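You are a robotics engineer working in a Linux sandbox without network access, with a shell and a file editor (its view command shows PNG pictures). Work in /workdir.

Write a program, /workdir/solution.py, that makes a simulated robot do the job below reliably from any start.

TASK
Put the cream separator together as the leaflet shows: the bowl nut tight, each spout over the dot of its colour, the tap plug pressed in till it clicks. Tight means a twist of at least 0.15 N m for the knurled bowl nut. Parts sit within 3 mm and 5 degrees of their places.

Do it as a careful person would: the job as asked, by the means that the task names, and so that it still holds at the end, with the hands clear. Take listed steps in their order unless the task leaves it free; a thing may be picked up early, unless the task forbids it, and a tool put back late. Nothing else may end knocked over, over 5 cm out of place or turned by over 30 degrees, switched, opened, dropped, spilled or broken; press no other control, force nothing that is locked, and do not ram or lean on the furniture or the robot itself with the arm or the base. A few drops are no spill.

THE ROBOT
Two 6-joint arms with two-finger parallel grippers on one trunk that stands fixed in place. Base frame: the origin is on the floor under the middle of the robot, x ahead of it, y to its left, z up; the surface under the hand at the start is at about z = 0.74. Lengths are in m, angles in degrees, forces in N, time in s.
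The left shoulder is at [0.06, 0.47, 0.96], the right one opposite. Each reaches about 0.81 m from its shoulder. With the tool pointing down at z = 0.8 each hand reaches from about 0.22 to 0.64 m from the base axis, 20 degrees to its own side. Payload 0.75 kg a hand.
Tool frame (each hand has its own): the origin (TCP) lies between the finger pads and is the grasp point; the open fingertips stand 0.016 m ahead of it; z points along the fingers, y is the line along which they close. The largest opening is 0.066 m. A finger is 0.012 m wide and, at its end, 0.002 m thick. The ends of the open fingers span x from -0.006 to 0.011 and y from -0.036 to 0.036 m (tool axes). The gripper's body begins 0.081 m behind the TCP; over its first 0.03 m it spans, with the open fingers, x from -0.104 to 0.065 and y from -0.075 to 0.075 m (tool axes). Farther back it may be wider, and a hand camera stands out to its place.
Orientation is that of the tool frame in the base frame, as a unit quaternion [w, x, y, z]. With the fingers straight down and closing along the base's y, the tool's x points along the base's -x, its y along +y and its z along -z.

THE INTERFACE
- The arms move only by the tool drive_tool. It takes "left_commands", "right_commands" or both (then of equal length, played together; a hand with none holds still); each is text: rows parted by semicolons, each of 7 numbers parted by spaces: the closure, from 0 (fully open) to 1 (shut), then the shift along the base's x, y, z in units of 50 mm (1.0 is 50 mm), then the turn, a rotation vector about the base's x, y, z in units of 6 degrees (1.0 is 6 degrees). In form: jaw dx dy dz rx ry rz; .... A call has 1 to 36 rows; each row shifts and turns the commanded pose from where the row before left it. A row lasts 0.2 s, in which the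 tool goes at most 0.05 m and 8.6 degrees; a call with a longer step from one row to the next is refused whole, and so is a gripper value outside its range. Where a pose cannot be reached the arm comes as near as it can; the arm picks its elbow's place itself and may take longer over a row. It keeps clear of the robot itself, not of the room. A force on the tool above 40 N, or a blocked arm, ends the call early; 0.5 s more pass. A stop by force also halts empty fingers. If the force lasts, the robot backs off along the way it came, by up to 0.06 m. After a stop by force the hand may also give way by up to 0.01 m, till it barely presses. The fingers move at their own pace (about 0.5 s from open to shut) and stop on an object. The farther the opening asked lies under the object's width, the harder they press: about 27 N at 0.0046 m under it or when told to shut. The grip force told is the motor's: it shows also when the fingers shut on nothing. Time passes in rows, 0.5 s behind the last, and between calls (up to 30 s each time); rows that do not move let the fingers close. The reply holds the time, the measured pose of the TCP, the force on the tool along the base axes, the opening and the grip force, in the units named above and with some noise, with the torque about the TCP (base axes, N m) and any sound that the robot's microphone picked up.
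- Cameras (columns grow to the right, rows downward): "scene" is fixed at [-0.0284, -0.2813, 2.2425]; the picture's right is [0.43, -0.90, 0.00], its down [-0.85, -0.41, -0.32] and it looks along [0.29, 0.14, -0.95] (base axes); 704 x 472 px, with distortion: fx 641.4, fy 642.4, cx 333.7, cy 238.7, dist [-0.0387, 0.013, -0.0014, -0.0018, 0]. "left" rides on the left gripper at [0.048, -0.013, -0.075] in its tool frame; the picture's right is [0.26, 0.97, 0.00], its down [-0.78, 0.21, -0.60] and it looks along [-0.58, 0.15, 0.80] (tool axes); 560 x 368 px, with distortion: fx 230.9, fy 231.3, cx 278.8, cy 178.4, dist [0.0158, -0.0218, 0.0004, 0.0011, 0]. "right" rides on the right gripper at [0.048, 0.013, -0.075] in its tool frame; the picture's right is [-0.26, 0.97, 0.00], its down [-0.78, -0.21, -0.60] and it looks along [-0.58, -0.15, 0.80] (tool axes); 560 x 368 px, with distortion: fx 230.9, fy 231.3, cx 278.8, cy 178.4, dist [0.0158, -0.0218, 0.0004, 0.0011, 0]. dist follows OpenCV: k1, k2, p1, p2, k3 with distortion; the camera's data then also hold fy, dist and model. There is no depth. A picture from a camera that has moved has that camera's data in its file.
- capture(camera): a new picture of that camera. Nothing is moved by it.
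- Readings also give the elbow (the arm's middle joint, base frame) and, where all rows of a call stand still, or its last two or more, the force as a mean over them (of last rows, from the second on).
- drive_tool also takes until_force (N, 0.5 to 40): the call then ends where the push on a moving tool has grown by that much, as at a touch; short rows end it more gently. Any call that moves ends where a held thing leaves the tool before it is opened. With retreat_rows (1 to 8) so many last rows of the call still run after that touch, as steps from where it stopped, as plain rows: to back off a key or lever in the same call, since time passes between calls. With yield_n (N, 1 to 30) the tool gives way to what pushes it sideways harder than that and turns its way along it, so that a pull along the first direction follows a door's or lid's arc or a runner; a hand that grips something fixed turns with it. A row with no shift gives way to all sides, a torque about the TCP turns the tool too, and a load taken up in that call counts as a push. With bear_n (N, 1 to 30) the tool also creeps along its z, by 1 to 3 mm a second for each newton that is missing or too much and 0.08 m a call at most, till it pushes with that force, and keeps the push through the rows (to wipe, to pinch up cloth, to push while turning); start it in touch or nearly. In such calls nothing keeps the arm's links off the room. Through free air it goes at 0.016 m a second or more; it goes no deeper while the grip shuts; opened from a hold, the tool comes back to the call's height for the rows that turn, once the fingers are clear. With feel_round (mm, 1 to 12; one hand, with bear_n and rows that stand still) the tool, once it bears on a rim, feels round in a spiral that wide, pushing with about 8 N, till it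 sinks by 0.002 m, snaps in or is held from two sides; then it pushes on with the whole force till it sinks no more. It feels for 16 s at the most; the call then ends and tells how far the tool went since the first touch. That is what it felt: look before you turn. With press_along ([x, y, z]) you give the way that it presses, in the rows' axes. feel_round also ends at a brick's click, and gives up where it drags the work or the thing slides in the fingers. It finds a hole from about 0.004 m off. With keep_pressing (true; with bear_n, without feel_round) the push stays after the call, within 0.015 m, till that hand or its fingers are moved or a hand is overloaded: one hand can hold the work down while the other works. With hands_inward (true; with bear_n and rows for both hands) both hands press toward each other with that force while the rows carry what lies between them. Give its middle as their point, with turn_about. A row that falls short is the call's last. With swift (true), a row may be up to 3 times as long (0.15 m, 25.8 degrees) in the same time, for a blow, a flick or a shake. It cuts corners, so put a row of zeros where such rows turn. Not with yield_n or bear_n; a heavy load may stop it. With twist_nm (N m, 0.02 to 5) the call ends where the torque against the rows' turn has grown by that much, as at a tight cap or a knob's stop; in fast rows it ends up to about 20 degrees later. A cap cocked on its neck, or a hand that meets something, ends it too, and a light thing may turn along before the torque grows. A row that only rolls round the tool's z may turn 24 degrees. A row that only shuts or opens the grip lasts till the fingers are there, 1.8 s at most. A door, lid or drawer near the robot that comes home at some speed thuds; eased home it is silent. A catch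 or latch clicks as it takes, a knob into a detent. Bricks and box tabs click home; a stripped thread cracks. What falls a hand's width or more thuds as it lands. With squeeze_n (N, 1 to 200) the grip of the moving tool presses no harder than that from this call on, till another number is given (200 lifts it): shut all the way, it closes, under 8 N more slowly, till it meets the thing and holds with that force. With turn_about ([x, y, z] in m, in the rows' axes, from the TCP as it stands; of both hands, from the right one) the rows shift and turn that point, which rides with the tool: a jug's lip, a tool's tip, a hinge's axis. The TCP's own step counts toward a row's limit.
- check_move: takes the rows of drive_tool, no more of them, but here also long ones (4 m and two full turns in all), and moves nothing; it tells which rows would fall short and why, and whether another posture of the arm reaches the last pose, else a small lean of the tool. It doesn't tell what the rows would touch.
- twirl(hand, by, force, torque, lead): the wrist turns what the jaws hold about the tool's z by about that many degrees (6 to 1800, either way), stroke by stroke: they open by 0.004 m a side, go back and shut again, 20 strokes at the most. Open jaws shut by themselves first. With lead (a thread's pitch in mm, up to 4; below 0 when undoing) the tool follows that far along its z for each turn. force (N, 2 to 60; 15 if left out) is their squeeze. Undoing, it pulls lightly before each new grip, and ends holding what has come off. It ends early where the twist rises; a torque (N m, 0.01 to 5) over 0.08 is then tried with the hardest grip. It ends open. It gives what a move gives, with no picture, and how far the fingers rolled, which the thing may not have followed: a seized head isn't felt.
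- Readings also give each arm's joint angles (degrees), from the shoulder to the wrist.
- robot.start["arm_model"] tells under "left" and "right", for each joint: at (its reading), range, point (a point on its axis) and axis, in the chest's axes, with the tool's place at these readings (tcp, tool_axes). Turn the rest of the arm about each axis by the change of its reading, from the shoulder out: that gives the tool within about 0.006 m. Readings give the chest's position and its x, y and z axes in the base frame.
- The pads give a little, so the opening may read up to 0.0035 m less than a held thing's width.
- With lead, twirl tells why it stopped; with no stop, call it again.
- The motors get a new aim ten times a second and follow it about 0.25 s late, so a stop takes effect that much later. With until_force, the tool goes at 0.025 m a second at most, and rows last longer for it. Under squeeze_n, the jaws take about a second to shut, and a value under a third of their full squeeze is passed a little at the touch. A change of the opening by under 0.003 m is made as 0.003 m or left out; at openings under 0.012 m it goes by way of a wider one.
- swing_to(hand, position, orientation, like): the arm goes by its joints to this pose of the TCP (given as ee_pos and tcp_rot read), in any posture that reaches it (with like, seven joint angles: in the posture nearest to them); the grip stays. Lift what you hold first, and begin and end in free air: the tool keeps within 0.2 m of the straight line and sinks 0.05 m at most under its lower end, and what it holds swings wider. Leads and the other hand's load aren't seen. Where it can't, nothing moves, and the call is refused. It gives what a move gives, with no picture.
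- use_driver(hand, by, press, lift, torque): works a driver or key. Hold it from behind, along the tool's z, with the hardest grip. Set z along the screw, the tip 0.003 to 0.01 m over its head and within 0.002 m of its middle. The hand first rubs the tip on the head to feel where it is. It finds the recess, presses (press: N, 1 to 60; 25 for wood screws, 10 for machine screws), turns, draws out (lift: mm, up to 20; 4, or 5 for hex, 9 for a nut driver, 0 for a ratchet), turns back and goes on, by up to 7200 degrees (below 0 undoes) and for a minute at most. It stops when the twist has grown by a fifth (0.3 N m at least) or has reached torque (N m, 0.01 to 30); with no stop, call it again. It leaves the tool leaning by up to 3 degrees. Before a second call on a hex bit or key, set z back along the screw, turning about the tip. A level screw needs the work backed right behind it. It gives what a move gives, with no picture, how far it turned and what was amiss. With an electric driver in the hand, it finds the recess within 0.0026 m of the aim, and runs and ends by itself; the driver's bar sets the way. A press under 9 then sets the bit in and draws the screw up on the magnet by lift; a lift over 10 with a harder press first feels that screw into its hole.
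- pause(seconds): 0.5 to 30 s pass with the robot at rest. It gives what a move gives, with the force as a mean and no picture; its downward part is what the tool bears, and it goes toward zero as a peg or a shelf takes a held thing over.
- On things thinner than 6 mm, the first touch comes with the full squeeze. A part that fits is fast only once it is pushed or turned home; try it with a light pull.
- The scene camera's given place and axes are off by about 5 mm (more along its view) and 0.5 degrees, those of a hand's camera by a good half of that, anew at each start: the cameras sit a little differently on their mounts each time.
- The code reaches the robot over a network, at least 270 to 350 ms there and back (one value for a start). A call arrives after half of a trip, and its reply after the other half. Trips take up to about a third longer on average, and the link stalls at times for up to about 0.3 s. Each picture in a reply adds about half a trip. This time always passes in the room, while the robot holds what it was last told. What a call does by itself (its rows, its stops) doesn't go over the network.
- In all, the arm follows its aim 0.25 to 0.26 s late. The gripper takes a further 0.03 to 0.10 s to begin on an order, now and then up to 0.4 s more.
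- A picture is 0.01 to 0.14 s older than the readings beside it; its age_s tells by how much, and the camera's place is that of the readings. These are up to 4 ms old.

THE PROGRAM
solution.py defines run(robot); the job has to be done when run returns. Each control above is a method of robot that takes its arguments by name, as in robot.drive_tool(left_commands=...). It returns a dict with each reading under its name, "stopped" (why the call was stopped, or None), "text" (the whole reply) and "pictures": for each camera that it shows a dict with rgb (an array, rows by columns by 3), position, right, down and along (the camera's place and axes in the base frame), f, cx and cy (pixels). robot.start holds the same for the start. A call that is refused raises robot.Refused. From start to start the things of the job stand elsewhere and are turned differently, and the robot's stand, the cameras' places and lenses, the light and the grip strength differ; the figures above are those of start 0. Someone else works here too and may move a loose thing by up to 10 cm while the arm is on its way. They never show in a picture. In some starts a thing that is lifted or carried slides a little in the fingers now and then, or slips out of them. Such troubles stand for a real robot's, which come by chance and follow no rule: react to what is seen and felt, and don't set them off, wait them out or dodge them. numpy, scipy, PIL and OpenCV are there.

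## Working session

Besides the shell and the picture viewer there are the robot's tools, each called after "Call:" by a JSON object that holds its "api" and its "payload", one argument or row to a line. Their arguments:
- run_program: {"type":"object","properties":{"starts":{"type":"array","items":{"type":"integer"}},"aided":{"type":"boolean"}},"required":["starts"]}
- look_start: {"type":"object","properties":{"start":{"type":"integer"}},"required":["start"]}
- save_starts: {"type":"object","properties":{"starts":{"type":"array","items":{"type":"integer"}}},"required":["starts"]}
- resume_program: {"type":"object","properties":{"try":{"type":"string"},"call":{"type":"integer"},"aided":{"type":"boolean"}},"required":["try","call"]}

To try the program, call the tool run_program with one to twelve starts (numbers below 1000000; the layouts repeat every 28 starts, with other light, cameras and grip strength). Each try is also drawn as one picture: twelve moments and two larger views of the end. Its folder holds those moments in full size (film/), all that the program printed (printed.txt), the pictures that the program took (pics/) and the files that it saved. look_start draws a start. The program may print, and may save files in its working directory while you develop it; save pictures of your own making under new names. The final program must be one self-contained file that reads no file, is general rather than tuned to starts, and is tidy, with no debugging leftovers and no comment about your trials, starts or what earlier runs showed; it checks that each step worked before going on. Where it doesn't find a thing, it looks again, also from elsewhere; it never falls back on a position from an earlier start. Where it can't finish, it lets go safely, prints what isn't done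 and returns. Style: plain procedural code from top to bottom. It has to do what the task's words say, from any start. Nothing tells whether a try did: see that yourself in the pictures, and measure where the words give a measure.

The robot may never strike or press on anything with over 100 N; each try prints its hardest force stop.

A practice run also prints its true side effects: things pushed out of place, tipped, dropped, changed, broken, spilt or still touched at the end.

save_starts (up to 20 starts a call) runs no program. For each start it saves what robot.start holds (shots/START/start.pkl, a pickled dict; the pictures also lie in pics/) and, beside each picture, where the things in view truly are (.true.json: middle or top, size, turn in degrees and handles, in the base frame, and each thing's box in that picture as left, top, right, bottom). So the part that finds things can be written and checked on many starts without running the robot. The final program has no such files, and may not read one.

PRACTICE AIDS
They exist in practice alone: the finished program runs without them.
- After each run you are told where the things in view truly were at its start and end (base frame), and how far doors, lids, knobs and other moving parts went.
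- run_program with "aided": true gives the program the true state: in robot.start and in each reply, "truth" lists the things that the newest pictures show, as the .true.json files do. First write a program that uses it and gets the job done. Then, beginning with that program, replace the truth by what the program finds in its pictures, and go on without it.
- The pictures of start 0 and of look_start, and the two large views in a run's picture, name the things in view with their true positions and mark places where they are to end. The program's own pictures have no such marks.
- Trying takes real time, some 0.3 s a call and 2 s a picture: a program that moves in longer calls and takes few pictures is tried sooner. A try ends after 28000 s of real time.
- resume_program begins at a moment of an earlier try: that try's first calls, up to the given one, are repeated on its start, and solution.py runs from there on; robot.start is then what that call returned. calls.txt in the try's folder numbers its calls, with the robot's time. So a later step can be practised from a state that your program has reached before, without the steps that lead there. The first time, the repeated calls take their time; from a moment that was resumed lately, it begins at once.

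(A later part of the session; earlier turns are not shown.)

Call:
{"api": "run_program", "payload": {
  "starts": [33,41,54,32,35,40,45,52,28,53,55,39],
  "aided": true
}}

```text
start 33: the program ran to its end; ended at 968 s after 394 calls; force stops 0; side effects: none; picture: runs/031_start33/film.png
truly, at the start (base frame, m): bowl base middle [0.517, 0.238, 0.783], turned 151.0 degrees; sealing ring middle [0.302, 0.293, 0.76], turned -86.0 degrees; cone disc middle [0.308, 0.204, 0.772], turned -86.0 degrees; cone disc middle [0.313, 0.114, 0.772], turned -86.0 degrees; cone disc middle [0.319, 0.024, 0.772], turned -86.0 degrees; cone disc middle [0.392, 0.299, 0.772], turned -86.0 degrees; cone disc middle [0.397, 0.209, 0.772], turned -86.0 degrees; cone disc middle [0.403, 0.119, 0.772], turned -86.0 degrees; brass top disc middle [0.408, 0.03, 0.777], turned -86.0 degrees; bowl hood middle [0.547, 0.05, 0.773], turned 37.0 degrees; skim milk spout middle [0.438, -0.289, 0.769], turned -3.0 degrees; cream spout middle [0.361, -0.505, 0.761], turned -73.0 degrees; float chamber middle [0.619, -0.368, 0.763], turned -74.0 degrees; milk float middle [0.613, 0.154, 0.753], turned 99.0 degrees; milk tank middle [0.564, -0.621, 0.78], turned -55.0 degrees; knurled bowl nut middle [0.529, 0.354, 0.746], turned 111.0 degrees
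truly, at the end (base frame, m): cone disc middle [0.307, 0.204, 0.772], turned -86.0 degrees; cone disc middle [0.313, 0.114, 0.772], turned -86.0 degrees; cone disc middle [0.319, 0.024, 0.772], turned -86.0 degrees; cone disc middle [0.392, 0.299, 0.772], turned -86.0 degrees; cone disc middle [0.397, 0.209, 0.772], turned -86.0 degrees; cone disc middle [0.403, 0.119, 0.772], turned -86.0 degrees; brass top disc middle [0.408, 0.03, 0.777], turned -86.0 degrees; skim milk spout middle [0.436, -0.124, 0.858], turned 125.0 degrees; cream spout middle [0.436, -0.176, 0.9], turned -125.0 degrees; float chamber middle [0.455, -0.149, 0.936], turned -109.0 degrees; milk tank middle [0.456, -0.15, 0.991], turned 16.0 degrees; knurled bowl nut middle [0.529, 0.354, 0.746], turned 111.0 degrees; tap plug middle [0.456, -0.15, 1.004], turned 66.0 degrees; separator crank middle [0.58, -0.212, 0.792], turned to 0.0 degrees (shut 0.0, open 360.0); draining board middle [0.355, 0.162, 0.763], turned -86.0 degrees; tap stand middle [0.31, -0.15, 0.75], turned -90.0 degrees
truly, parts that move: separator crank turns from 0 (shut) to 360 (open) degrees: 0 at the start, 0 to 0 on the way, 0 at the end
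fit_part ring it does not go in
lay_out_plug the grip missed it
lay_out_plug there is no room for the fingers
fit_part chamber a part is no longer where it was

start 41: the program ran to its end; ended at 770 s after 313 calls; force stops 0; side effects: none; picture: runs/031_start41/film.png
truly, at the start (base frame, m): bowl base middle [0.508, 0.099, 0.783], turned -139.0 degrees; sealing ring middle [0.268, 0.35, 0.76], turned -85.0 degrees; cone disc middle [0.276, 0.26, 0.772], turned -85.0 degrees; cone disc middle [0.284, 0.17, 0.772], turned -85.0 degrees; cone disc middle [0.291, 0.081, 0.772], turned -85.0 degrees; cone disc middle [0.358, 0.357, 0.772], turned -85.0 degrees; cone disc middle [0.366, 0.268, 0.772], turned -85.0 degrees; cone disc middle [0.373, 0.178, 0.772], turned -85.0 degrees; brass top disc middle [0.381, 0.088, 0.777], turned -85.0 degrees; bowl hood middle [0.556, 0.228, 0.773], turned 53.0 degrees; skim milk spout middle [0.372, -0.215, 0.769], turned 178.0 degrees; cream spout middle [0.345, -0.432, 0.761], turned 154.0 degrees; float chamber middle [0.641, -0.198, 0.763], turned -164.0 degrees; milk float middle [0.553, 0.329, 0.753], turned 125.0 degrees; milk tank middle [0.546, -0.407, 0.78], turned 5.0 degrees; knurled bowl nut middle [0.482, 0.37, 0.746], turned -52.0 degrees
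truly, at the end (base frame, m): cone disc middle [0.284, 0.17, 0.772], turned -85.0 degrees; cone disc middle [0.291, 0.081, 0.772], turned -85.0 degrees; cone disc middle [0.358, 0.357, 0.772], turned -85.0 degrees; cone disc middle [0.366, 0.268, 0.772], turned -85.0 degrees; cone disc middle [0.373, 0.178, 0.772], turned -85.0 degrees; brass top disc middle [0.381, 0.088, 0.777], turned -85.0 degrees; skim milk spout middle [0.387, -0.024, 0.858], turned 125.0 degrees; cream spout middle [0.388, -0.076, 0.9], turned -123.0 degrees; float chamber middle [0.407, -0.049, 0.936], turned -141.0 degrees; milk tank middle [0.407, -0.05, 0.991], turned -12.0 degrees; knurled bowl nut middle [0.482, 0.37, 0.746], turned -52.0 degrees; tap plug middle [0.407, -0.05, 1.004], turned -154.0 degrees; draining board middle [0.325, 0.219, 0.763], turned -85.0 degrees; separator crank middle [0.53, -0.112, 0.792], turned to 0.0 degrees (shut 0.0, open 360.0)
truly, parts that move: separator crank turns from 0 (shut) to 360 (open) degrees: 0 at the start, 0 to 0 on the way, 0 at the end
fit_part ring it does not sit right

start 54: the program ran to its end; ended at 178 s after 51 calls; force stops 0; side effects: none; picture: runs/031_start54/film.png
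truly, at the start (base frame, m): bowl base middle [0.59, 0.101, 0.783], turned 91.0 degrees; sealing ring middle [0.309, 0.37, 0.76], turned -91.0 degrees; cone disc middle [0.307, 0.28, 0.772], turned -91.0 degrees; cone disc middle [0.306, 0.19, 0.772], turned -91.0 degrees; cone disc middle [0.305, 0.1, 0.772], turned -91.0 degrees; cone disc middle [0.399, 0.369, 0.772], turned -91.0 degrees; cone disc middle [0.397, 0.279, 0.772], turned -91.0 degrees; cone disc middle [0.396, 0.189, 0.772], turned -91.0 degrees; brass top disc middle [0.395, 0.099, 0.777], turned -91.0 degrees; bowl hood middle [0.606, 0.244, 0.773], turned -91.0 degrees; skim milk spout middle [0.376, -0.188, 0.769], turned 107.0 degrees; cream spout middle [0.385, -0.444, 0.761], turned -71.0 degrees; float chamber middle [0.549, -0.263, 0.763], turned -28.0 degrees; milk float middle [0.54, 0.363, 0.753], turned 128.0 degrees; milk tank middle [0.575, -0.463, 0.78], turned 5.0 degrees; knurled bowl nut middle [0.531, 0.228, 0.746], turned -141.0 degrees
truly, at the end (base frame, m): bowl base middle [0.59, 0.101, 0.783], turned 91.0 degrees; sealing ring middle [0.309, 0.37, 0.76], turned -91.0 degrees; cone disc middle [0.307, 0.28, 0.772], turned -91.0 degrees; cone disc middle [0.306, 0.19, 0.772], turned -91.0 degrees; cone disc middle [0.305, 0.1, 0.772], turned -91.0 degrees; cone disc middle [0.399, 0.369, 0.772], turned -91.0 degrees; cone disc middle [0.397, 0.279, 0.772], turned -91.0 degrees; cone disc middle [0.396, 0.189, 0.772], turned -91.0 degrees; brass top disc middle [0.395, 0.099, 0.777], turned -91.0 degrees; bowl hood middle [0.606, 0.244, 0.773], turned -91.0 degrees; skim milk spout middle [0.376, -0.188, 0.769], turned 107.0 degrees; cream spout middle [0.385, -0.444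, 0.761], turned -71.0 degrees; float chamber middle [0.549, -0.263, 0.763], turned -28.0 degrees; milk float middle [0.54, 0.363, 0.753], turned 128.0 degrees; milk tank middle [0.575, -0.463, 0.78], turned 5.0 degrees; knurled bowl nut middle [0.531, 0.228, 0.746], turned -141.0 degrees
CRASH RuntimeError('the plug is nowhere to be seen')

start 32: the program ran to its end; ended at 605 s after 260 calls; force stops 0; side effects: none; picture: runs/031_start32/film.png
truly, at the start (base frame, m): bowl base middle [0.563, 0.347, 0.783], turned -167.0 degrees; sealing ring middle [0.291, 0.332, 0.76], turned -93.0 degrees; cone disc middle [0.286, 0.242, 0.772], turned -93.0 degrees; cone disc middle [0.282, 0.152, 0.772], turned -93.0 degrees; cone disc middle [0.277, 0.062, 0.772], turned -93.0 degrees; cone disc middle [0.38, 0.327, 0.772], turned -93.0 degrees; cone disc middle [0.376, 0.237, 0.772], turned -93.0 degrees; cone disc middle [0.372, 0.148, 0.772], turned -93.0 degrees; brass top disc middle [0.367, 0.058, 0.777], turned -93.0 degrees; bowl hood middle [0.532, 0.089, 0.773], turned -64.0 degrees; skim milk spout middle [0.331, -0.268, 0.769], turned -15.0 degrees; cream spout middle [0.315, -0.462, 0.761], turned -110.0 degrees; float chamber middle [0.511, -0.319, 0.763], turned -70.0 degrees; milk float middle [0.536, 0.248, 0.753], turned -83.0 degrees; milk tank middle [0.521, -0.553, 0.78], turned 145.0 degrees; knurled bowl nut middle [0.563, 0.173, 0.746], turned 99.0 degrees
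truly, at the end (base frame, m): cone disc middle [0.286, 0.242, 0.772], turned -93.0 degrees; cone disc middle [0.282, 0.152, 0.772], turned -93.0 degrees; cone disc middle [0.277, 0.062, 0.772], turned -93.0 degrees; cone disc middle [0.38, 0.327, 0.772], turned -93.0 degrees; cone disc middle [0.376, 0.237, 0.772], turned -93.0 degrees; cone disc middle [0.372, 0.148, 0.772], turned -93.0 degrees; brass top disc middle [0.367, 0.058, 0.777], turned -93.0 degrees; skim milk spout middle [0.387, -0.074, 0.858], turned 125.0 degrees; cream spout middle [0.388, -0.126, 0.9], turned -125.0 degrees; float chamber middle [0.406, -0.1, 0.936], turned 25.0 degrees; milk tank middle [0.407, -0.1, 0.991], turned -106.0 degrees; knurled bowl nut middle [0.563, 0.173, 0.746], turned 99.0 degrees; tap plug middle [0.643, -0.003, 0.75], turned 24.0 degrees; draining board middle [0.329, 0.195, 0.763], turned -93.0 degrees; separator crank middle [0.53, -0.162, 0.792], turned to 0.0 degrees (shut 0.0, open 360.0)
truly, parts that move: separator crank turns from 0 (shut) to 360 (open) degrees: 0 at the start, 0 to 0 on the way, 0 at the end
fit_part base a part is no longer where it was
fit_part plug no hand can bring it home
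fit_part plug no hand can bring it home
fit_part plug no hand can bring it home
fit_part plug no hand can bring it home
fit_part plug no hand can bring it home
fit_part plug no hand can bring it home
CRASH RuntimeError('no hand can bring it home')

start 35: the program ran to its end; ended at 779 s after 303 calls; force stops 0; side effects: none; picture: runs/031_start35/film.png
truly, at the start (base frame, m): bowl base middle [0.483, 0.094, 0.783], turned 170.0 degrees; sealing ring middle [0.253, 0.41, 0.76], turned -93.0 degrees; cone disc middle [0.248, 0.32, 0.772], turned -93.0 degrees; cone disc middle [0.244, 0.231, 0.772], turned -93.0 degrees; cone disc middle [0.239, 0.141, 0.772], turned -93.0 degrees; cone disc middle [0.343, 0.406, 0.772], turned -93.0 degrees; cone disc middle [0.338, 0.316, 0.772], turned -93.0 degrees; cone disc middle [0.334, 0.226, 0.772], turned -93.0 degrees; brass top disc middle [0.329, 0.136, 0.777], turned -93.0 degrees; bowl hood middle [0.511, 0.223, 0.773], turned -103.0 degrees; skim milk spout middle [0.281, -0.218, 0.769], turned -15.0 degrees; cream spout middle [0.274, -0.434, 0.761], turned 164.0 degrees; float chamber middle [0.483, -0.252, 0.763], turned -158.0 degrees; milk float middle [0.494, 0.319, 0.753], turned 73.0 degrees; milk tank middle [0.497, -0.469, 0.78], turned -15.0 degrees; knurled bowl nut middle [0.428, 0.361, 0.746], turned -104.0 degrees
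truly, at the end (base frame, m): cone disc middle [0.248, 0.32, 0.772], turned -93.0 degrees; cone disc middle [0.244, 0.231, 0.772], turned -93.0 degrees; cone disc middle [0.239, 0.141, 0.772], turned -93.0 degrees; cone disc middle [0.343, 0.406, 0.772], turned -93.0 degrees; cone disc middle [0.338, 0.316, 0.772], turned -93.0 degrees; cone disc middle [0.334, 0.226, 0.772], turned -93.0 degrees; brass top disc middle [0.329, 0.136, 0.777], turned -93.0 degrees; skim milk spout middle [0.337, -0.024, 0.858], turned 126.0 degrees; cream spout middle [0.339, -0.076, 0.9], turned -123.0 degrees; float chamber middle [0.356, -0.049, 0.936], turned 165.0 degrees; milk tank middle [0.356, -0.049, 0.991], turned -15.0 degrees; knurled bowl nut middle [0.428, 0.361, 0.746], turned -104.0 degrees; tap plug middle [0.356, -0.049, 1.004], turned 165.0 degrees; draining board middle [0.291, 0.273, 0.763], turned -93.0 degrees; leaflet middle [0.665, 0.291, 0.873], turned -90.0 degrees; dairy jug middle [0.724, -0.549, 0.825], turned -65.0 degrees
fit_part base a part is no longer where it was
lay_out_plug there is no room for the fingers

start 40: the program ran to its end; ended at 696 s after 275 calls; force stops 0; side effects: none; picture: runs/031_start40/film.png
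truly, at the start (base frame, m): bowl base middle [0.5, 0.05, 0.783], turned -90.0 degrees; sealing ring middle [0.245, 0.319, 0.76], turned -87.0 degrees; cone disc middle [0.25, 0.229, 0.772], turned -87.0 degrees; cone disc middle [0.255, 0.139, 0.772], turned -87.0 degrees; cone disc middle [0.26, 0.049, 0.772], turned -87.0 degrees; cone disc middle [0.335, 0.324, 0.772], turned -87.0 degrees; cone disc middle [0.34, 0.234, 0.772], turned -87.0 degrees; cone disc middle [0.345, 0.144, 0.772], turned -87.0 degrees; brass top disc middle [0.35, 0.054, 0.777], turned -87.0 degrees; bowl hood middle [0.466, 0.166, 0.773], turned 131.0 degrees; skim milk spout middle [0.331, -0.268, 0.769], turned -15.0 degrees; cream spout middle [0.27, -0.456, 0.761], turned -110.0 degrees; float chamber middle [0.652, -0.225, 0.763], turned 112.0 degrees; milk float middle [0.575, 0.227, 0.753], turned -77.0 degrees; milk tank middle [0.493, -0.492, 0.78], turned 159.0 degrees; knurled bowl nut middle [0.477, 0.271, 0.746], turned -98.0 degrees
truly, at the end (base frame, m): cone disc middle [0.25, 0.229, 0.772], turned -87.0 degrees; cone disc middle [0.255, 0.139, 0.772], turned -87.0 degrees; cone disc middle [0.26, 0.049, 0.772], turned -87.0 degrees; cone disc middle [0.335, 0.324, 0.772], turned -87.0 degrees; cone disc middle [0.34, 0.234, 0.772], turned -87.0 degrees; cone disc middle [0.345, 0.144, 0.772], turned -87.0 degrees; brass top disc middle [0.35, 0.054, 0.777], turned -87.0 degrees; skim milk spout middle [0.386, -0.074, 0.858], turned 125.0 degrees; cream spout middle [0.387, -0.127, 0.9], turned -125.0 degrees; float chamber middle [0.405, -0.101, 0.936], turned 131.0 degrees; milk tank middle [0.405, -0.101, 0.991], turned 137.0 degrees; knurled bowl nut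 middle [0.477, 0.271, 0.746], turned -98.0 degrees; tap plug middle [0.405, -0.101, 1.004], turned 127.0 degrees; draining board middle [0.297, 0.187, 0.763], turned -87.0 degrees; separator crank middle [0.53, -0.162, 0.792], turned to 0.0 degrees (shut 0.0, open 360.0)
truly, parts that move: separator crank turns from 0 (shut) to 360 (open) degrees: 0 at the start, 0 to 0 on the way, 0 at the end

start 45: the program ran to its end; ended at 893 s after 373 calls; force stops 0; side effects: none; picture: runs/031_start45/film.png
truly, at the start (base frame, m): bowl base middle [0.571, -0.02, 0.783], turned 93.0 degrees; sealing ring middle [0.315, 0.281, 0.76], turned -92.0 degrees; cone disc middle [0.311, 0.191, 0.772], turned -92.0 degrees; cone disc middle [0.308, 0.101, 0.772], turned -92.0 degrees; cone disc middle [0.304, 0.011, 0.772], turned -92.0 degrees; cone disc middle [0.405, 0.277, 0.772], turned -92.0 degrees; cone disc middle [0.401, 0.187, 0.772], turned -92.0 degrees; cone disc middle [0.398, 0.097, 0.772], turned -92.0 degrees; brass top disc middle [0.394, 0.007, 0.777], turned -92.0 degrees; bowl hood middle [0.567, 0.102, 0.773], turned -38.0 degrees; skim milk spout middle [0.353, -0.319, 0.769], turned -14.0 degrees; cream spout middle [0.364, -0.498, 0.761], turned -112.0 degrees; float chamber middle [0.546, -0.342, 0.763], turned 0.0 degrees; milk float middle [0.53, 0.397, 0.753], turned 74.0 degrees; milk tank middle [0.566, -0.593, 0.78], turned 168.0 degrees; knurled bowl nut middle [0.488, 0.311, 0.746], turned 50.0 degrees
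truly, at the end (base frame, m): cone disc middle [0.305, 0.011, 0.772], turned -92.0 degrees; cone disc middle [0.398, 0.097, 0.772], turned -92.0 degrees; brass top disc middle [0.394, 0.007, 0.777], turned -92.0 degrees; skim milk spout middle [0.437, -0.124, 0.858], turned 124.0 degrees; cream spout middle [0.437, -0.176, 0.9], turned -126.0 degrees; float chamber middle [0.456, -0.151, 0.936], turned -36.0 degrees; milk tank middle [0.457, -0.151, 0.991], turned -81.0 degrees; tap plug middle [0.457, -0.151, 1.004], turned -87.0 degrees; separator crank middle [0.58, -0.212, 0.792], turned to 0.0 degrees (shut 0.0, open 360.0); tap stand middle [0.31, -0.15, 0.75], turned -90.0 degrees; draining board middle [0.355, 0.144, 0.763], turned -92.0 degrees
truly, parts that move: separator crank turns from 0 (shut) to 360 (open) degrees: 0 at the start, 0 to 0 on the way, 0 at the end
fit_part base stopped in row 10 (right hand): the held thing left the tool; the commanded pose is now the measured one
fit_part ring it does not sit right
lay_out_plug the grip missed it

start 52: the program ran to its end; ended at 795 s after 332 calls; force stops 0; side effects: none; picture: runs/031_start52/film.png
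truly, at the start (base frame, m): bowl base middle [0.507, -0.007, 0.783], turned -121.0 degrees; sealing ring middle [0.26, 0.273, 0.76], turned -91.0 degrees; cone disc middle [0.258, 0.183, 0.772], turned -91.0 degrees; cone disc middle [0.257, 0.093, 0.772], turned -91.0 degrees; cone disc middle [0.255, 0.003, 0.772], turned -91.0 degrees; cone disc middle [0.35, 0.271, 0.772], turned -91.0 degrees; cone disc middle [0.348, 0.181, 0.772], turned -91.0 degrees; cone disc middle [0.347, 0.091, 0.772], turned -91.0 degrees; brass top disc middle [0.345, 0.001, 0.777], turned -91.0 degrees; bowl hood middle [0.443, 0.1, 0.773], turned -92.0 degrees; skim milk spout middle [0.281, -0.318, 0.769], turned -15.0 degrees; cream spout middle [0.287, -0.534, 0.761], turned -107.0 degrees; float chamber middle [0.58, -0.284, 0.763], turned -65.0 degrees; milk float middle [0.531, 0.194, 0.753], turned -82.0 degrees; milk tank middle [0.499, -0.57, 0.78], turned -36.0 degrees; knurled bowl nut middle [0.457, 0.227, 0.746], turned -112.0 degrees
truly, at the end (base frame, m): cone disc middle [0.258, 0.183, 0.772], turned -91.0 degrees; cone disc middle [0.257, 0.093, 0.772], turned -91.0 degrees; cone disc middle [0.255, 0.003, 0.772], turned -91.0 degrees; cone disc middle [0.35, 0.271, 0.772], turned -91.0 degrees; cone disc middle [0.348, 0.181, 0.772], turned -91.0 degrees; cone disc middle [0.347, 0.091, 0.772], turned -91.0 degrees; brass top disc middle [0.345, 0.001, 0.777], turned -91.0 degrees; skim milk spout middle [0.337, -0.124, 0.858], turned 125.0 degrees; cream spout middle [0.337, -0.176, 0.9], turned -126.0 degrees; float chamber middle [0.355, -0.149, 0.936], turned -26.0 degrees; milk tank middle [0.354, -0.15, 0.991], turned -41.0 degrees; knurled bowl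 nut middle [0.457, 0.227, 0.746], turned -112.0 degrees; tap plug middle [0.354, -0.15, 1.004], turned -178.0 degrees; separator crank middle [0.48, -0.212, 0.792], turned to 0.0 degrees (shut 0.0, open 360.0); draining board middle [0.303, 0.137, 0.763], turned -91.0 degrees; tap stand middle [0.21, -0.15, 0.75], turned -90.0 degrees
truly, parts that move: separator crank turns from 0 (shut) to 360 (open) degrees: 0 at the start, 0 to 0 on the way, 0 at the end

start 28: the program ran to its end; ended at 958 s after 413 calls; force stops 0; side effects: none; picture: runs/031_start28/film.png
truly, at the start (base frame, m): bowl base middle [0.517, 0.075, 0.783], turned -105.0 degrees; sealing ring middle [0.278, 0.307, 0.76], turned -91.0 degrees; cone disc middle [0.276, 0.217, 0.772], turned -91.0 degrees; cone disc middle [0.273, 0.127, 0.772], turned -91.0 degrees; cone disc middle [0.271, 0.037, 0.772], turned -91.0 degrees; cone disc middle [0.368, 0.305, 0.772], turned -91.0 degrees; cone disc middle [0.366, 0.215, 0.772], turned -91.0 degrees; cone disc middle [0.363, 0.125, 0.772], turned -91.0 degrees; brass top disc middle [0.361, 0.035, 0.777], turned -91.0 degrees; bowl hood middle [0.523, 0.25, 0.773], turned -43.0 degrees; skim milk spout middle [0.311, -0.238, 0.769], turned 91.0 degrees; cream spout middle [0.275, -0.442, 0.761], turned -58.0 degrees; float chamber middle [0.469, -0.316, 0.763], turned -115.0 degrees; milk float middle [0.295, 0.411, 0.753], turned 21.0 degrees; milk tank middle [0.479, -0.492, 0.78], turned -174.0 degrees; knurled bowl nut middle [0.579, 0.353, 0.746], turned 136.0 degrees
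truly, at the end (base frame, m): cone disc middle [0.276, 0.215, 0.772], turned -91.0 degrees; cone disc middle [0.274, 0.125, 0.772], turned -91.0 degrees; cone disc middle [0.272, 0.035, 0.772], turned -91.0 degrees; cone disc middle [0.369, 0.302, 0.772], turned -91.0 degrees; cone disc middle [0.366, 0.213, 0.772], turned -91.0 degrees; cone disc middle [0.364, 0.123, 0.772], turned -91.0 degrees; brass top disc middle [0.362, 0.033, 0.777], turned -91.0 degrees; skim milk spout middle [0.387, -0.073, 0.858], turned 124.0 degrees; cream spout middle [0.387, -0.126, 0.9], turned -125.0 degrees; float chamber middle [0.405, -0.1, 0.936], turned -23.0 degrees; milk tank middle [0.404, -0.1, 0.991], turned 169.0 degrees; knurled bowl nut middle [0.579, 0.353, 0.746], turned 136.0 degrees; tap plug middle [0.404, -0.1, 1.004], turned 147.0 degrees; draining board middle [0.32, 0.168, 0.763], turned -91.0 degrees; separator crank middle [0.53, -0.162, 0.792], turned to 0.0 degrees (shut 0.0, open 360.0)
truly, parts that move: separator crank turns from 0 (shut) to 360 (open) degrees: 0 at the start, 0 to 0 on the way, 0 at the end
fit_part base a part is no longer where it was
fit_part plug stopped in row 8 (right hand): the held thing left the tool; the commanded pose is now the measured one
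fit_part plug it does not go in

start 53: the program ran to its end; ended at 1018 s after 430 calls; force stops 1, the hardest at 40 N; side effects: none; picture: runs/031_start53/film.png
truly, at the start (base frame, m): bowl base middle [0.493, 0.042, 0.783], turned -89.0 degrees; sealing ring middle [0.26, 0.331, 0.76], turned -81.0 degrees; cone disc middle [0.274, 0.243, 0.772], turned -81.0 degrees; cone disc middle [0.289, 0.154, 0.772], turned -81.0 degrees; cone disc middle [0.303, 0.065, 0.772], turned -81.0 degrees; cone disc middle [0.348, 0.346, 0.772], turned -81.0 degrees; cone disc middle [0.363, 0.257, 0.772], turned -81.0 degrees; cone disc middle [0.378, 0.168, 0.772], turned -81.0 degrees; brass top disc middle [0.392, 0.079, 0.777], turned -81.0 degrees; bowl hood middle [0.497, 0.152, 0.773], turned 177.0 degrees; skim milk spout middle [0.281, -0.268, 0.769], turned -15.0 degrees; cream spout middle [0.278, -0.461, 0.761], turned -72.0 degrees; float chamber middle [0.611, -0.213, 0.763], turned -82.0 degrees; milk float middle [0.504, 0.358, 0.753], turned 57.0 degrees; milk tank middle [0.472, -0.48, 0.78], turned -170.0 degrees; knurled bowl nut middle [0.484, 0.248, 0.746], turned -82.0 degrees
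truly, at the end (base frame, m): cone disc middle [0.274, 0.242, 0.772], turned -81.0 degrees; cone disc middle [0.289, 0.154, 0.772], turned -81.0 degrees; cone disc middle [0.303, 0.065, 0.772], turned -81.0 degrees; cone disc middle [0.348, 0.346, 0.772], turned -81.0 degrees; cone disc middle [0.363, 0.257, 0.772], turned -81.0 degrees; cone disc middle [0.378, 0.168, 0.772], turned -81.0 degrees; brass top disc middle [0.392, 0.079, 0.777], turned -81.0 degrees; skim milk spout middle [0.336, -0.074, 0.858], turned 124.0 degrees; cream spout middle [0.335, -0.128, 0.9], turned -124.0 degrees; float chamber middle [0.353, -0.101, 0.936], turned -56.0 degrees; milk tank middle [0.352, -0.102, 0.991], turned -177.0 degrees; knurled bowl nut middle [0.484, 0.248, 0.746], turned -82.0 degrees; tap plug middle [0.352, -0.102, 1.004], turned 179.0 degrees; draining board middle [0.326, 0.205, 0.763], turned -81.0 degrees; separator crank middle [0.484, -0.162, 0.792], turned to -5.6 degrees (shut 0.0, open 360.0); leaflet middle [0.671, 0.237, 0.873], turned -87.0 degrees
truly, parts that move: separator crank turns from 0 (shut) to 360 (open) degrees: -5.6 at the start, -5.6 to -5.6 on the way, -5.6 at the end
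fit_part ring it does not go in
fit_part hood a part is no longer where it was
lay_out_plug there is no room for the fingers
fit_part plug stopped in row 10 (right hand): the force on the tool passed its limit at 40 N (the readings are from after the stop); the commanded pose is now the measured one
set_spouts the pipe of the yellow spout does not show

start 55: the program ran to its end; ended at 1063 s after 424 calls; force stops 1, the hardest at 40 N; side effects: none; picture: runs/031_start55/film.png
truly, at the start (base frame, m): bowl base middle [0.472, 0.028, 0.783], turned -88.0 degrees; sealing ring middle [0.227, 0.258, 0.76], turned -87.0 degrees; cone disc middle [0.233, 0.168, 0.772], turned -87.0 degrees; cone disc middle [0.238, 0.079, 0.772], turned -87.0 degrees; cone disc middle [0.244, -0.011, 0.772], turned -87.0 degrees; cone disc middle [0.317, 0.264, 0.772], turned -87.0 degrees; cone disc middle [0.323, 0.174, 0.772], turned -87.0 degrees; cone disc middle [0.328, 0.084, 0.772], turned -87.0 degrees; brass top disc middle [0.333, -0.006, 0.777], turned -87.0 degrees; bowl hood middle [0.446, 0.165, 0.773], turned 74.0 degrees; skim milk spout middle [0.362, -0.288, 0.769], turned -167.0 degrees; cream spout middle [0.262, -0.496, 0.761], turned 74.0 degrees; float chamber middle [0.548, -0.336, 0.763], turned -133.0 degrees; milk float middle [0.445, 0.358, 0.753], turned 75.0 degrees; milk tank middle [0.527, -0.538, 0.78], turned -108.0 degrees; knurled bowl nut middle [0.497, 0.259, 0.746], turned -17.0 degrees
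truly, at the end (base frame, m): cone disc middle [0.238, 0.079, 0.772], turned -87.0 degrees; cone disc middle [0.244, -0.011, 0.772], turned -87.0 degrees; cone disc middle [0.317, 0.264, 0.772], turned -87.0 degrees; cone disc middle [0.323, 0.174, 0.772], turned -87.0 degrees; cone disc middle [0.328, 0.084, 0.772], turned -87.0 degrees; brass top disc middle [0.333, -0.006, 0.777], turned -87.0 degrees; skim milk spout middle [0.385, -0.125, 0.858], turned 128.0 degrees; cream spout middle [0.387, -0.176, 0.9], turned -125.0 degrees; float chamber middle [0.405, -0.151, 0.936], turned -130.0 degrees; milk tank middle [0.404, -0.152, 0.991], turned -112.0 degrees; separator crank middle [0.53, -0.212, 0.792], turned to 0.0 degrees (shut 0.0, open 360.0); tap stand middle [0.26, -0.15, 0.75], turned -90.0 degrees; leaflet middle [0.693, 0.249, 0.873], turned -90.0 degrees; draining board middle [0.28, 0.126, 0.763], turned -87.0 degrees
truly, parts that move: separator crank turns from 0 (shut) to 360 (open) degrees: 0 at the start, 0 to 0 on the way, 0 at the end
lay_out_plug stopped in row 6 (right hand): the held thing left the tool; the commanded pose is now the measured one
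lay_out_plug stopped in row 3 (right hand): the held thing left the tool; the commanded pose is now the measured one
lay_out_plug stopped in row 3 (right hand): the held thing left the tool; the commanded pose is now the measured one
lay_out_plug the grip missed it
fit_part blue spout a part is no longer where it was

start 39: the program ran to its end; ended at 725 s after 292 calls; force stops 0; side effects: none; picture: runs/031_start39/film.png
truly, at the start (base frame, m): bowl base middle [0.482, 0.056, 0.783], turned 35.0 degrees; sealing ring middle [0.265, 0.351, 0.76], turned -97.0 degrees; cone disc middle [0.254, 0.261, 0.772], turned -97.0 degrees; cone disc middle [0.242, 0.172, 0.772], turned -97.0 degrees; cone disc middle [0.231, 0.083, 0.772], turned -97.0 degrees; cone disc middle [0.354, 0.339, 0.772], turned -97.0 degrees; cone disc middle [0.343, 0.25, 0.772], turned -97.0 degrees; cone disc middle [0.331, 0.161, 0.772], turned -97.0 degrees; brass top disc middle [0.32, 0.072, 0.777], turned -97.0 degrees; bowl hood middle [0.515, 0.449, 0.773], turned -6.0 degrees; skim milk spout middle [0.344, -0.279, 0.769], turned -19.0 degrees; cream spout middle [0.285, -0.48, 0.761], turned -122.0 degrees; float chamber middle [0.611, -0.258, 0.763], turned 177.0 degrees; milk float middle [0.493, 0.218, 0.753], turned -33.0 degrees; milk tank middle [0.531, -0.486, 0.78], turned -16.0 degrees; knurled bowl nut middle [0.592, 0.085, 0.746], turned -70.0 degrees
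truly, at the end (base frame, m): cone disc middle [0.254, 0.262, 0.772], turned -97.0 degrees; cone disc middle [0.242, 0.172, 0.772], turned -97.0 degrees; cone disc middle [0.231, 0.083, 0.772], turned -97.0 degrees; cone disc middle [0.354, 0.339, 0.772], turned -97.0 degrees; cone disc middle [0.343, 0.25, 0.772], turned -97.0 degrees; cone disc middle [0.331, 0.161, 0.772], turned -97.0 degrees; brass top disc middle [0.32, 0.072, 0.777], turned -97.0 degrees; skim milk spout middle [0.387, -0.073, 0.858], turned 123.0 degrees; cream spout middle [0.386, -0.127, 0.9], turned -125.0 degrees; float chamber middle [0.404, -0.102, 0.936], turned -143.0 degrees; milk tank middle [0.404, -0.102, 0.991], turned 93.0 degrees; knurled bowl nut middle [0.592, 0.085, 0.746], turned -70.0 degrees; tap plug middle [0.404, -0.102, 1.004], turned -106.0 degrees; draining board middle [0.292, 0.211, 0.763], turned -97.0 degrees; separator crank middle [0.53, -0.162, 0.792], turned to 0.0 degrees (shut 0.0, open 360.0)
truly, parts that move: separator crank turns from 0 (shut) to 360 (open) degrees: 0 at the start, 0 to 0 on the way, 0 at the end
fit_part ring it does not sit right
```

```bash
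cd /workdir; ls; wc -l src/*.py; ls tries 2>/dev/null | tail -n 15
```

```text
__pycache__
dev
pics
runs
shots
solution.py
src
start0
tmp
   134 src/a_geometry.py
    76 src/b_arm.py
    51 src/c_shapes.py
   132 src/d_belief.py
   372 src/e_vision.py
   287 src/f_find.py
   267 src/g_room.py
   107 src/h_plan.py
    92 src/i_survey.py
   155 src/j_watch.py
   306 src/k_handle.py
   159 src/l_check.py
   134 src/m_nut.py
   110 src/n_job.py
    30 src/z_run.py
  2412 total
```

```bash
cd /workdir; cat dev/n.sh; cat dev/mk.sh; cat dev/build.sh; cat dev/sub.py
```

```text
#!/bin/bash
# n.sh RUN [from_call to_call] : notes without the survey
python /workdir/dev/notes.py $1 | grep -v '^[0-9]* find ' | awk -v a=${2:-0} -v b=${3:-99999} '$1=="=="||($1>=a&&$1<=b)' | sed 's/np.float64//g; s/  */ /g; s/\[ /[/g' | cut -c1-${W:-190}
#!/bin/bash
# mk.sh "python expr for PARTS" ["RESUME tuple"] : dev build
cd /workdir; (sed '/^def run(robot)/,$d' src/z_run.py; echo "PARTS = $1"; echo "RESUME = ${2:-None}"; cat ${MAIN:-dev/xmain.py}) > tmp/main.py; dev/build.sh tmp/main.py
python - <<P
s=open('/workdir/solution.py').read(); a="for attempt in range(6):\n        try:"; assert a in s
open('/workdir/solution.py','w').write(s.replace(a,a.replace('6','${TRIES:-3}')))
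P
#!/bin/bash
# dev build: modules + debugging helpers + the given main
cd /workdir; (cat src/a_geometry.py dev/dbg.py; for f in src/[b-y]_*.py; do cat $f; done; cat ${1:-src/z_run.py}) > solution.py; python -m py_compile solution.py
def sub(f, a, b):
    f = '/workdir/src/' + [x for x in sorted(__import__('os').listdir('/workdir/src')) if x.startswith(f + '_')][0]
    s = open(f).read(); assert s.count(a) == 1, (f, s.count(a), a); open(f, 'w').write(s.replace(a, b))
def redef(f, name, text):
    """replaces a whole top-level function"""
    import re
    f = '/workdir/src/' + [x for x in sorted(__import__('os').listdir('/workdir/src')) if x.startswith(f + '_')][0]
    s = open(f).read(); m = re.search(r'^def %s\(.*?(?=^\S|\Z)' % name, s, re.S | re.M); assert m, name
    open(f, 'w').write(s[:m.start()] + (text.strip('\n') + '\n\n\n' if text.strip() else '') + s[m.end():])
```

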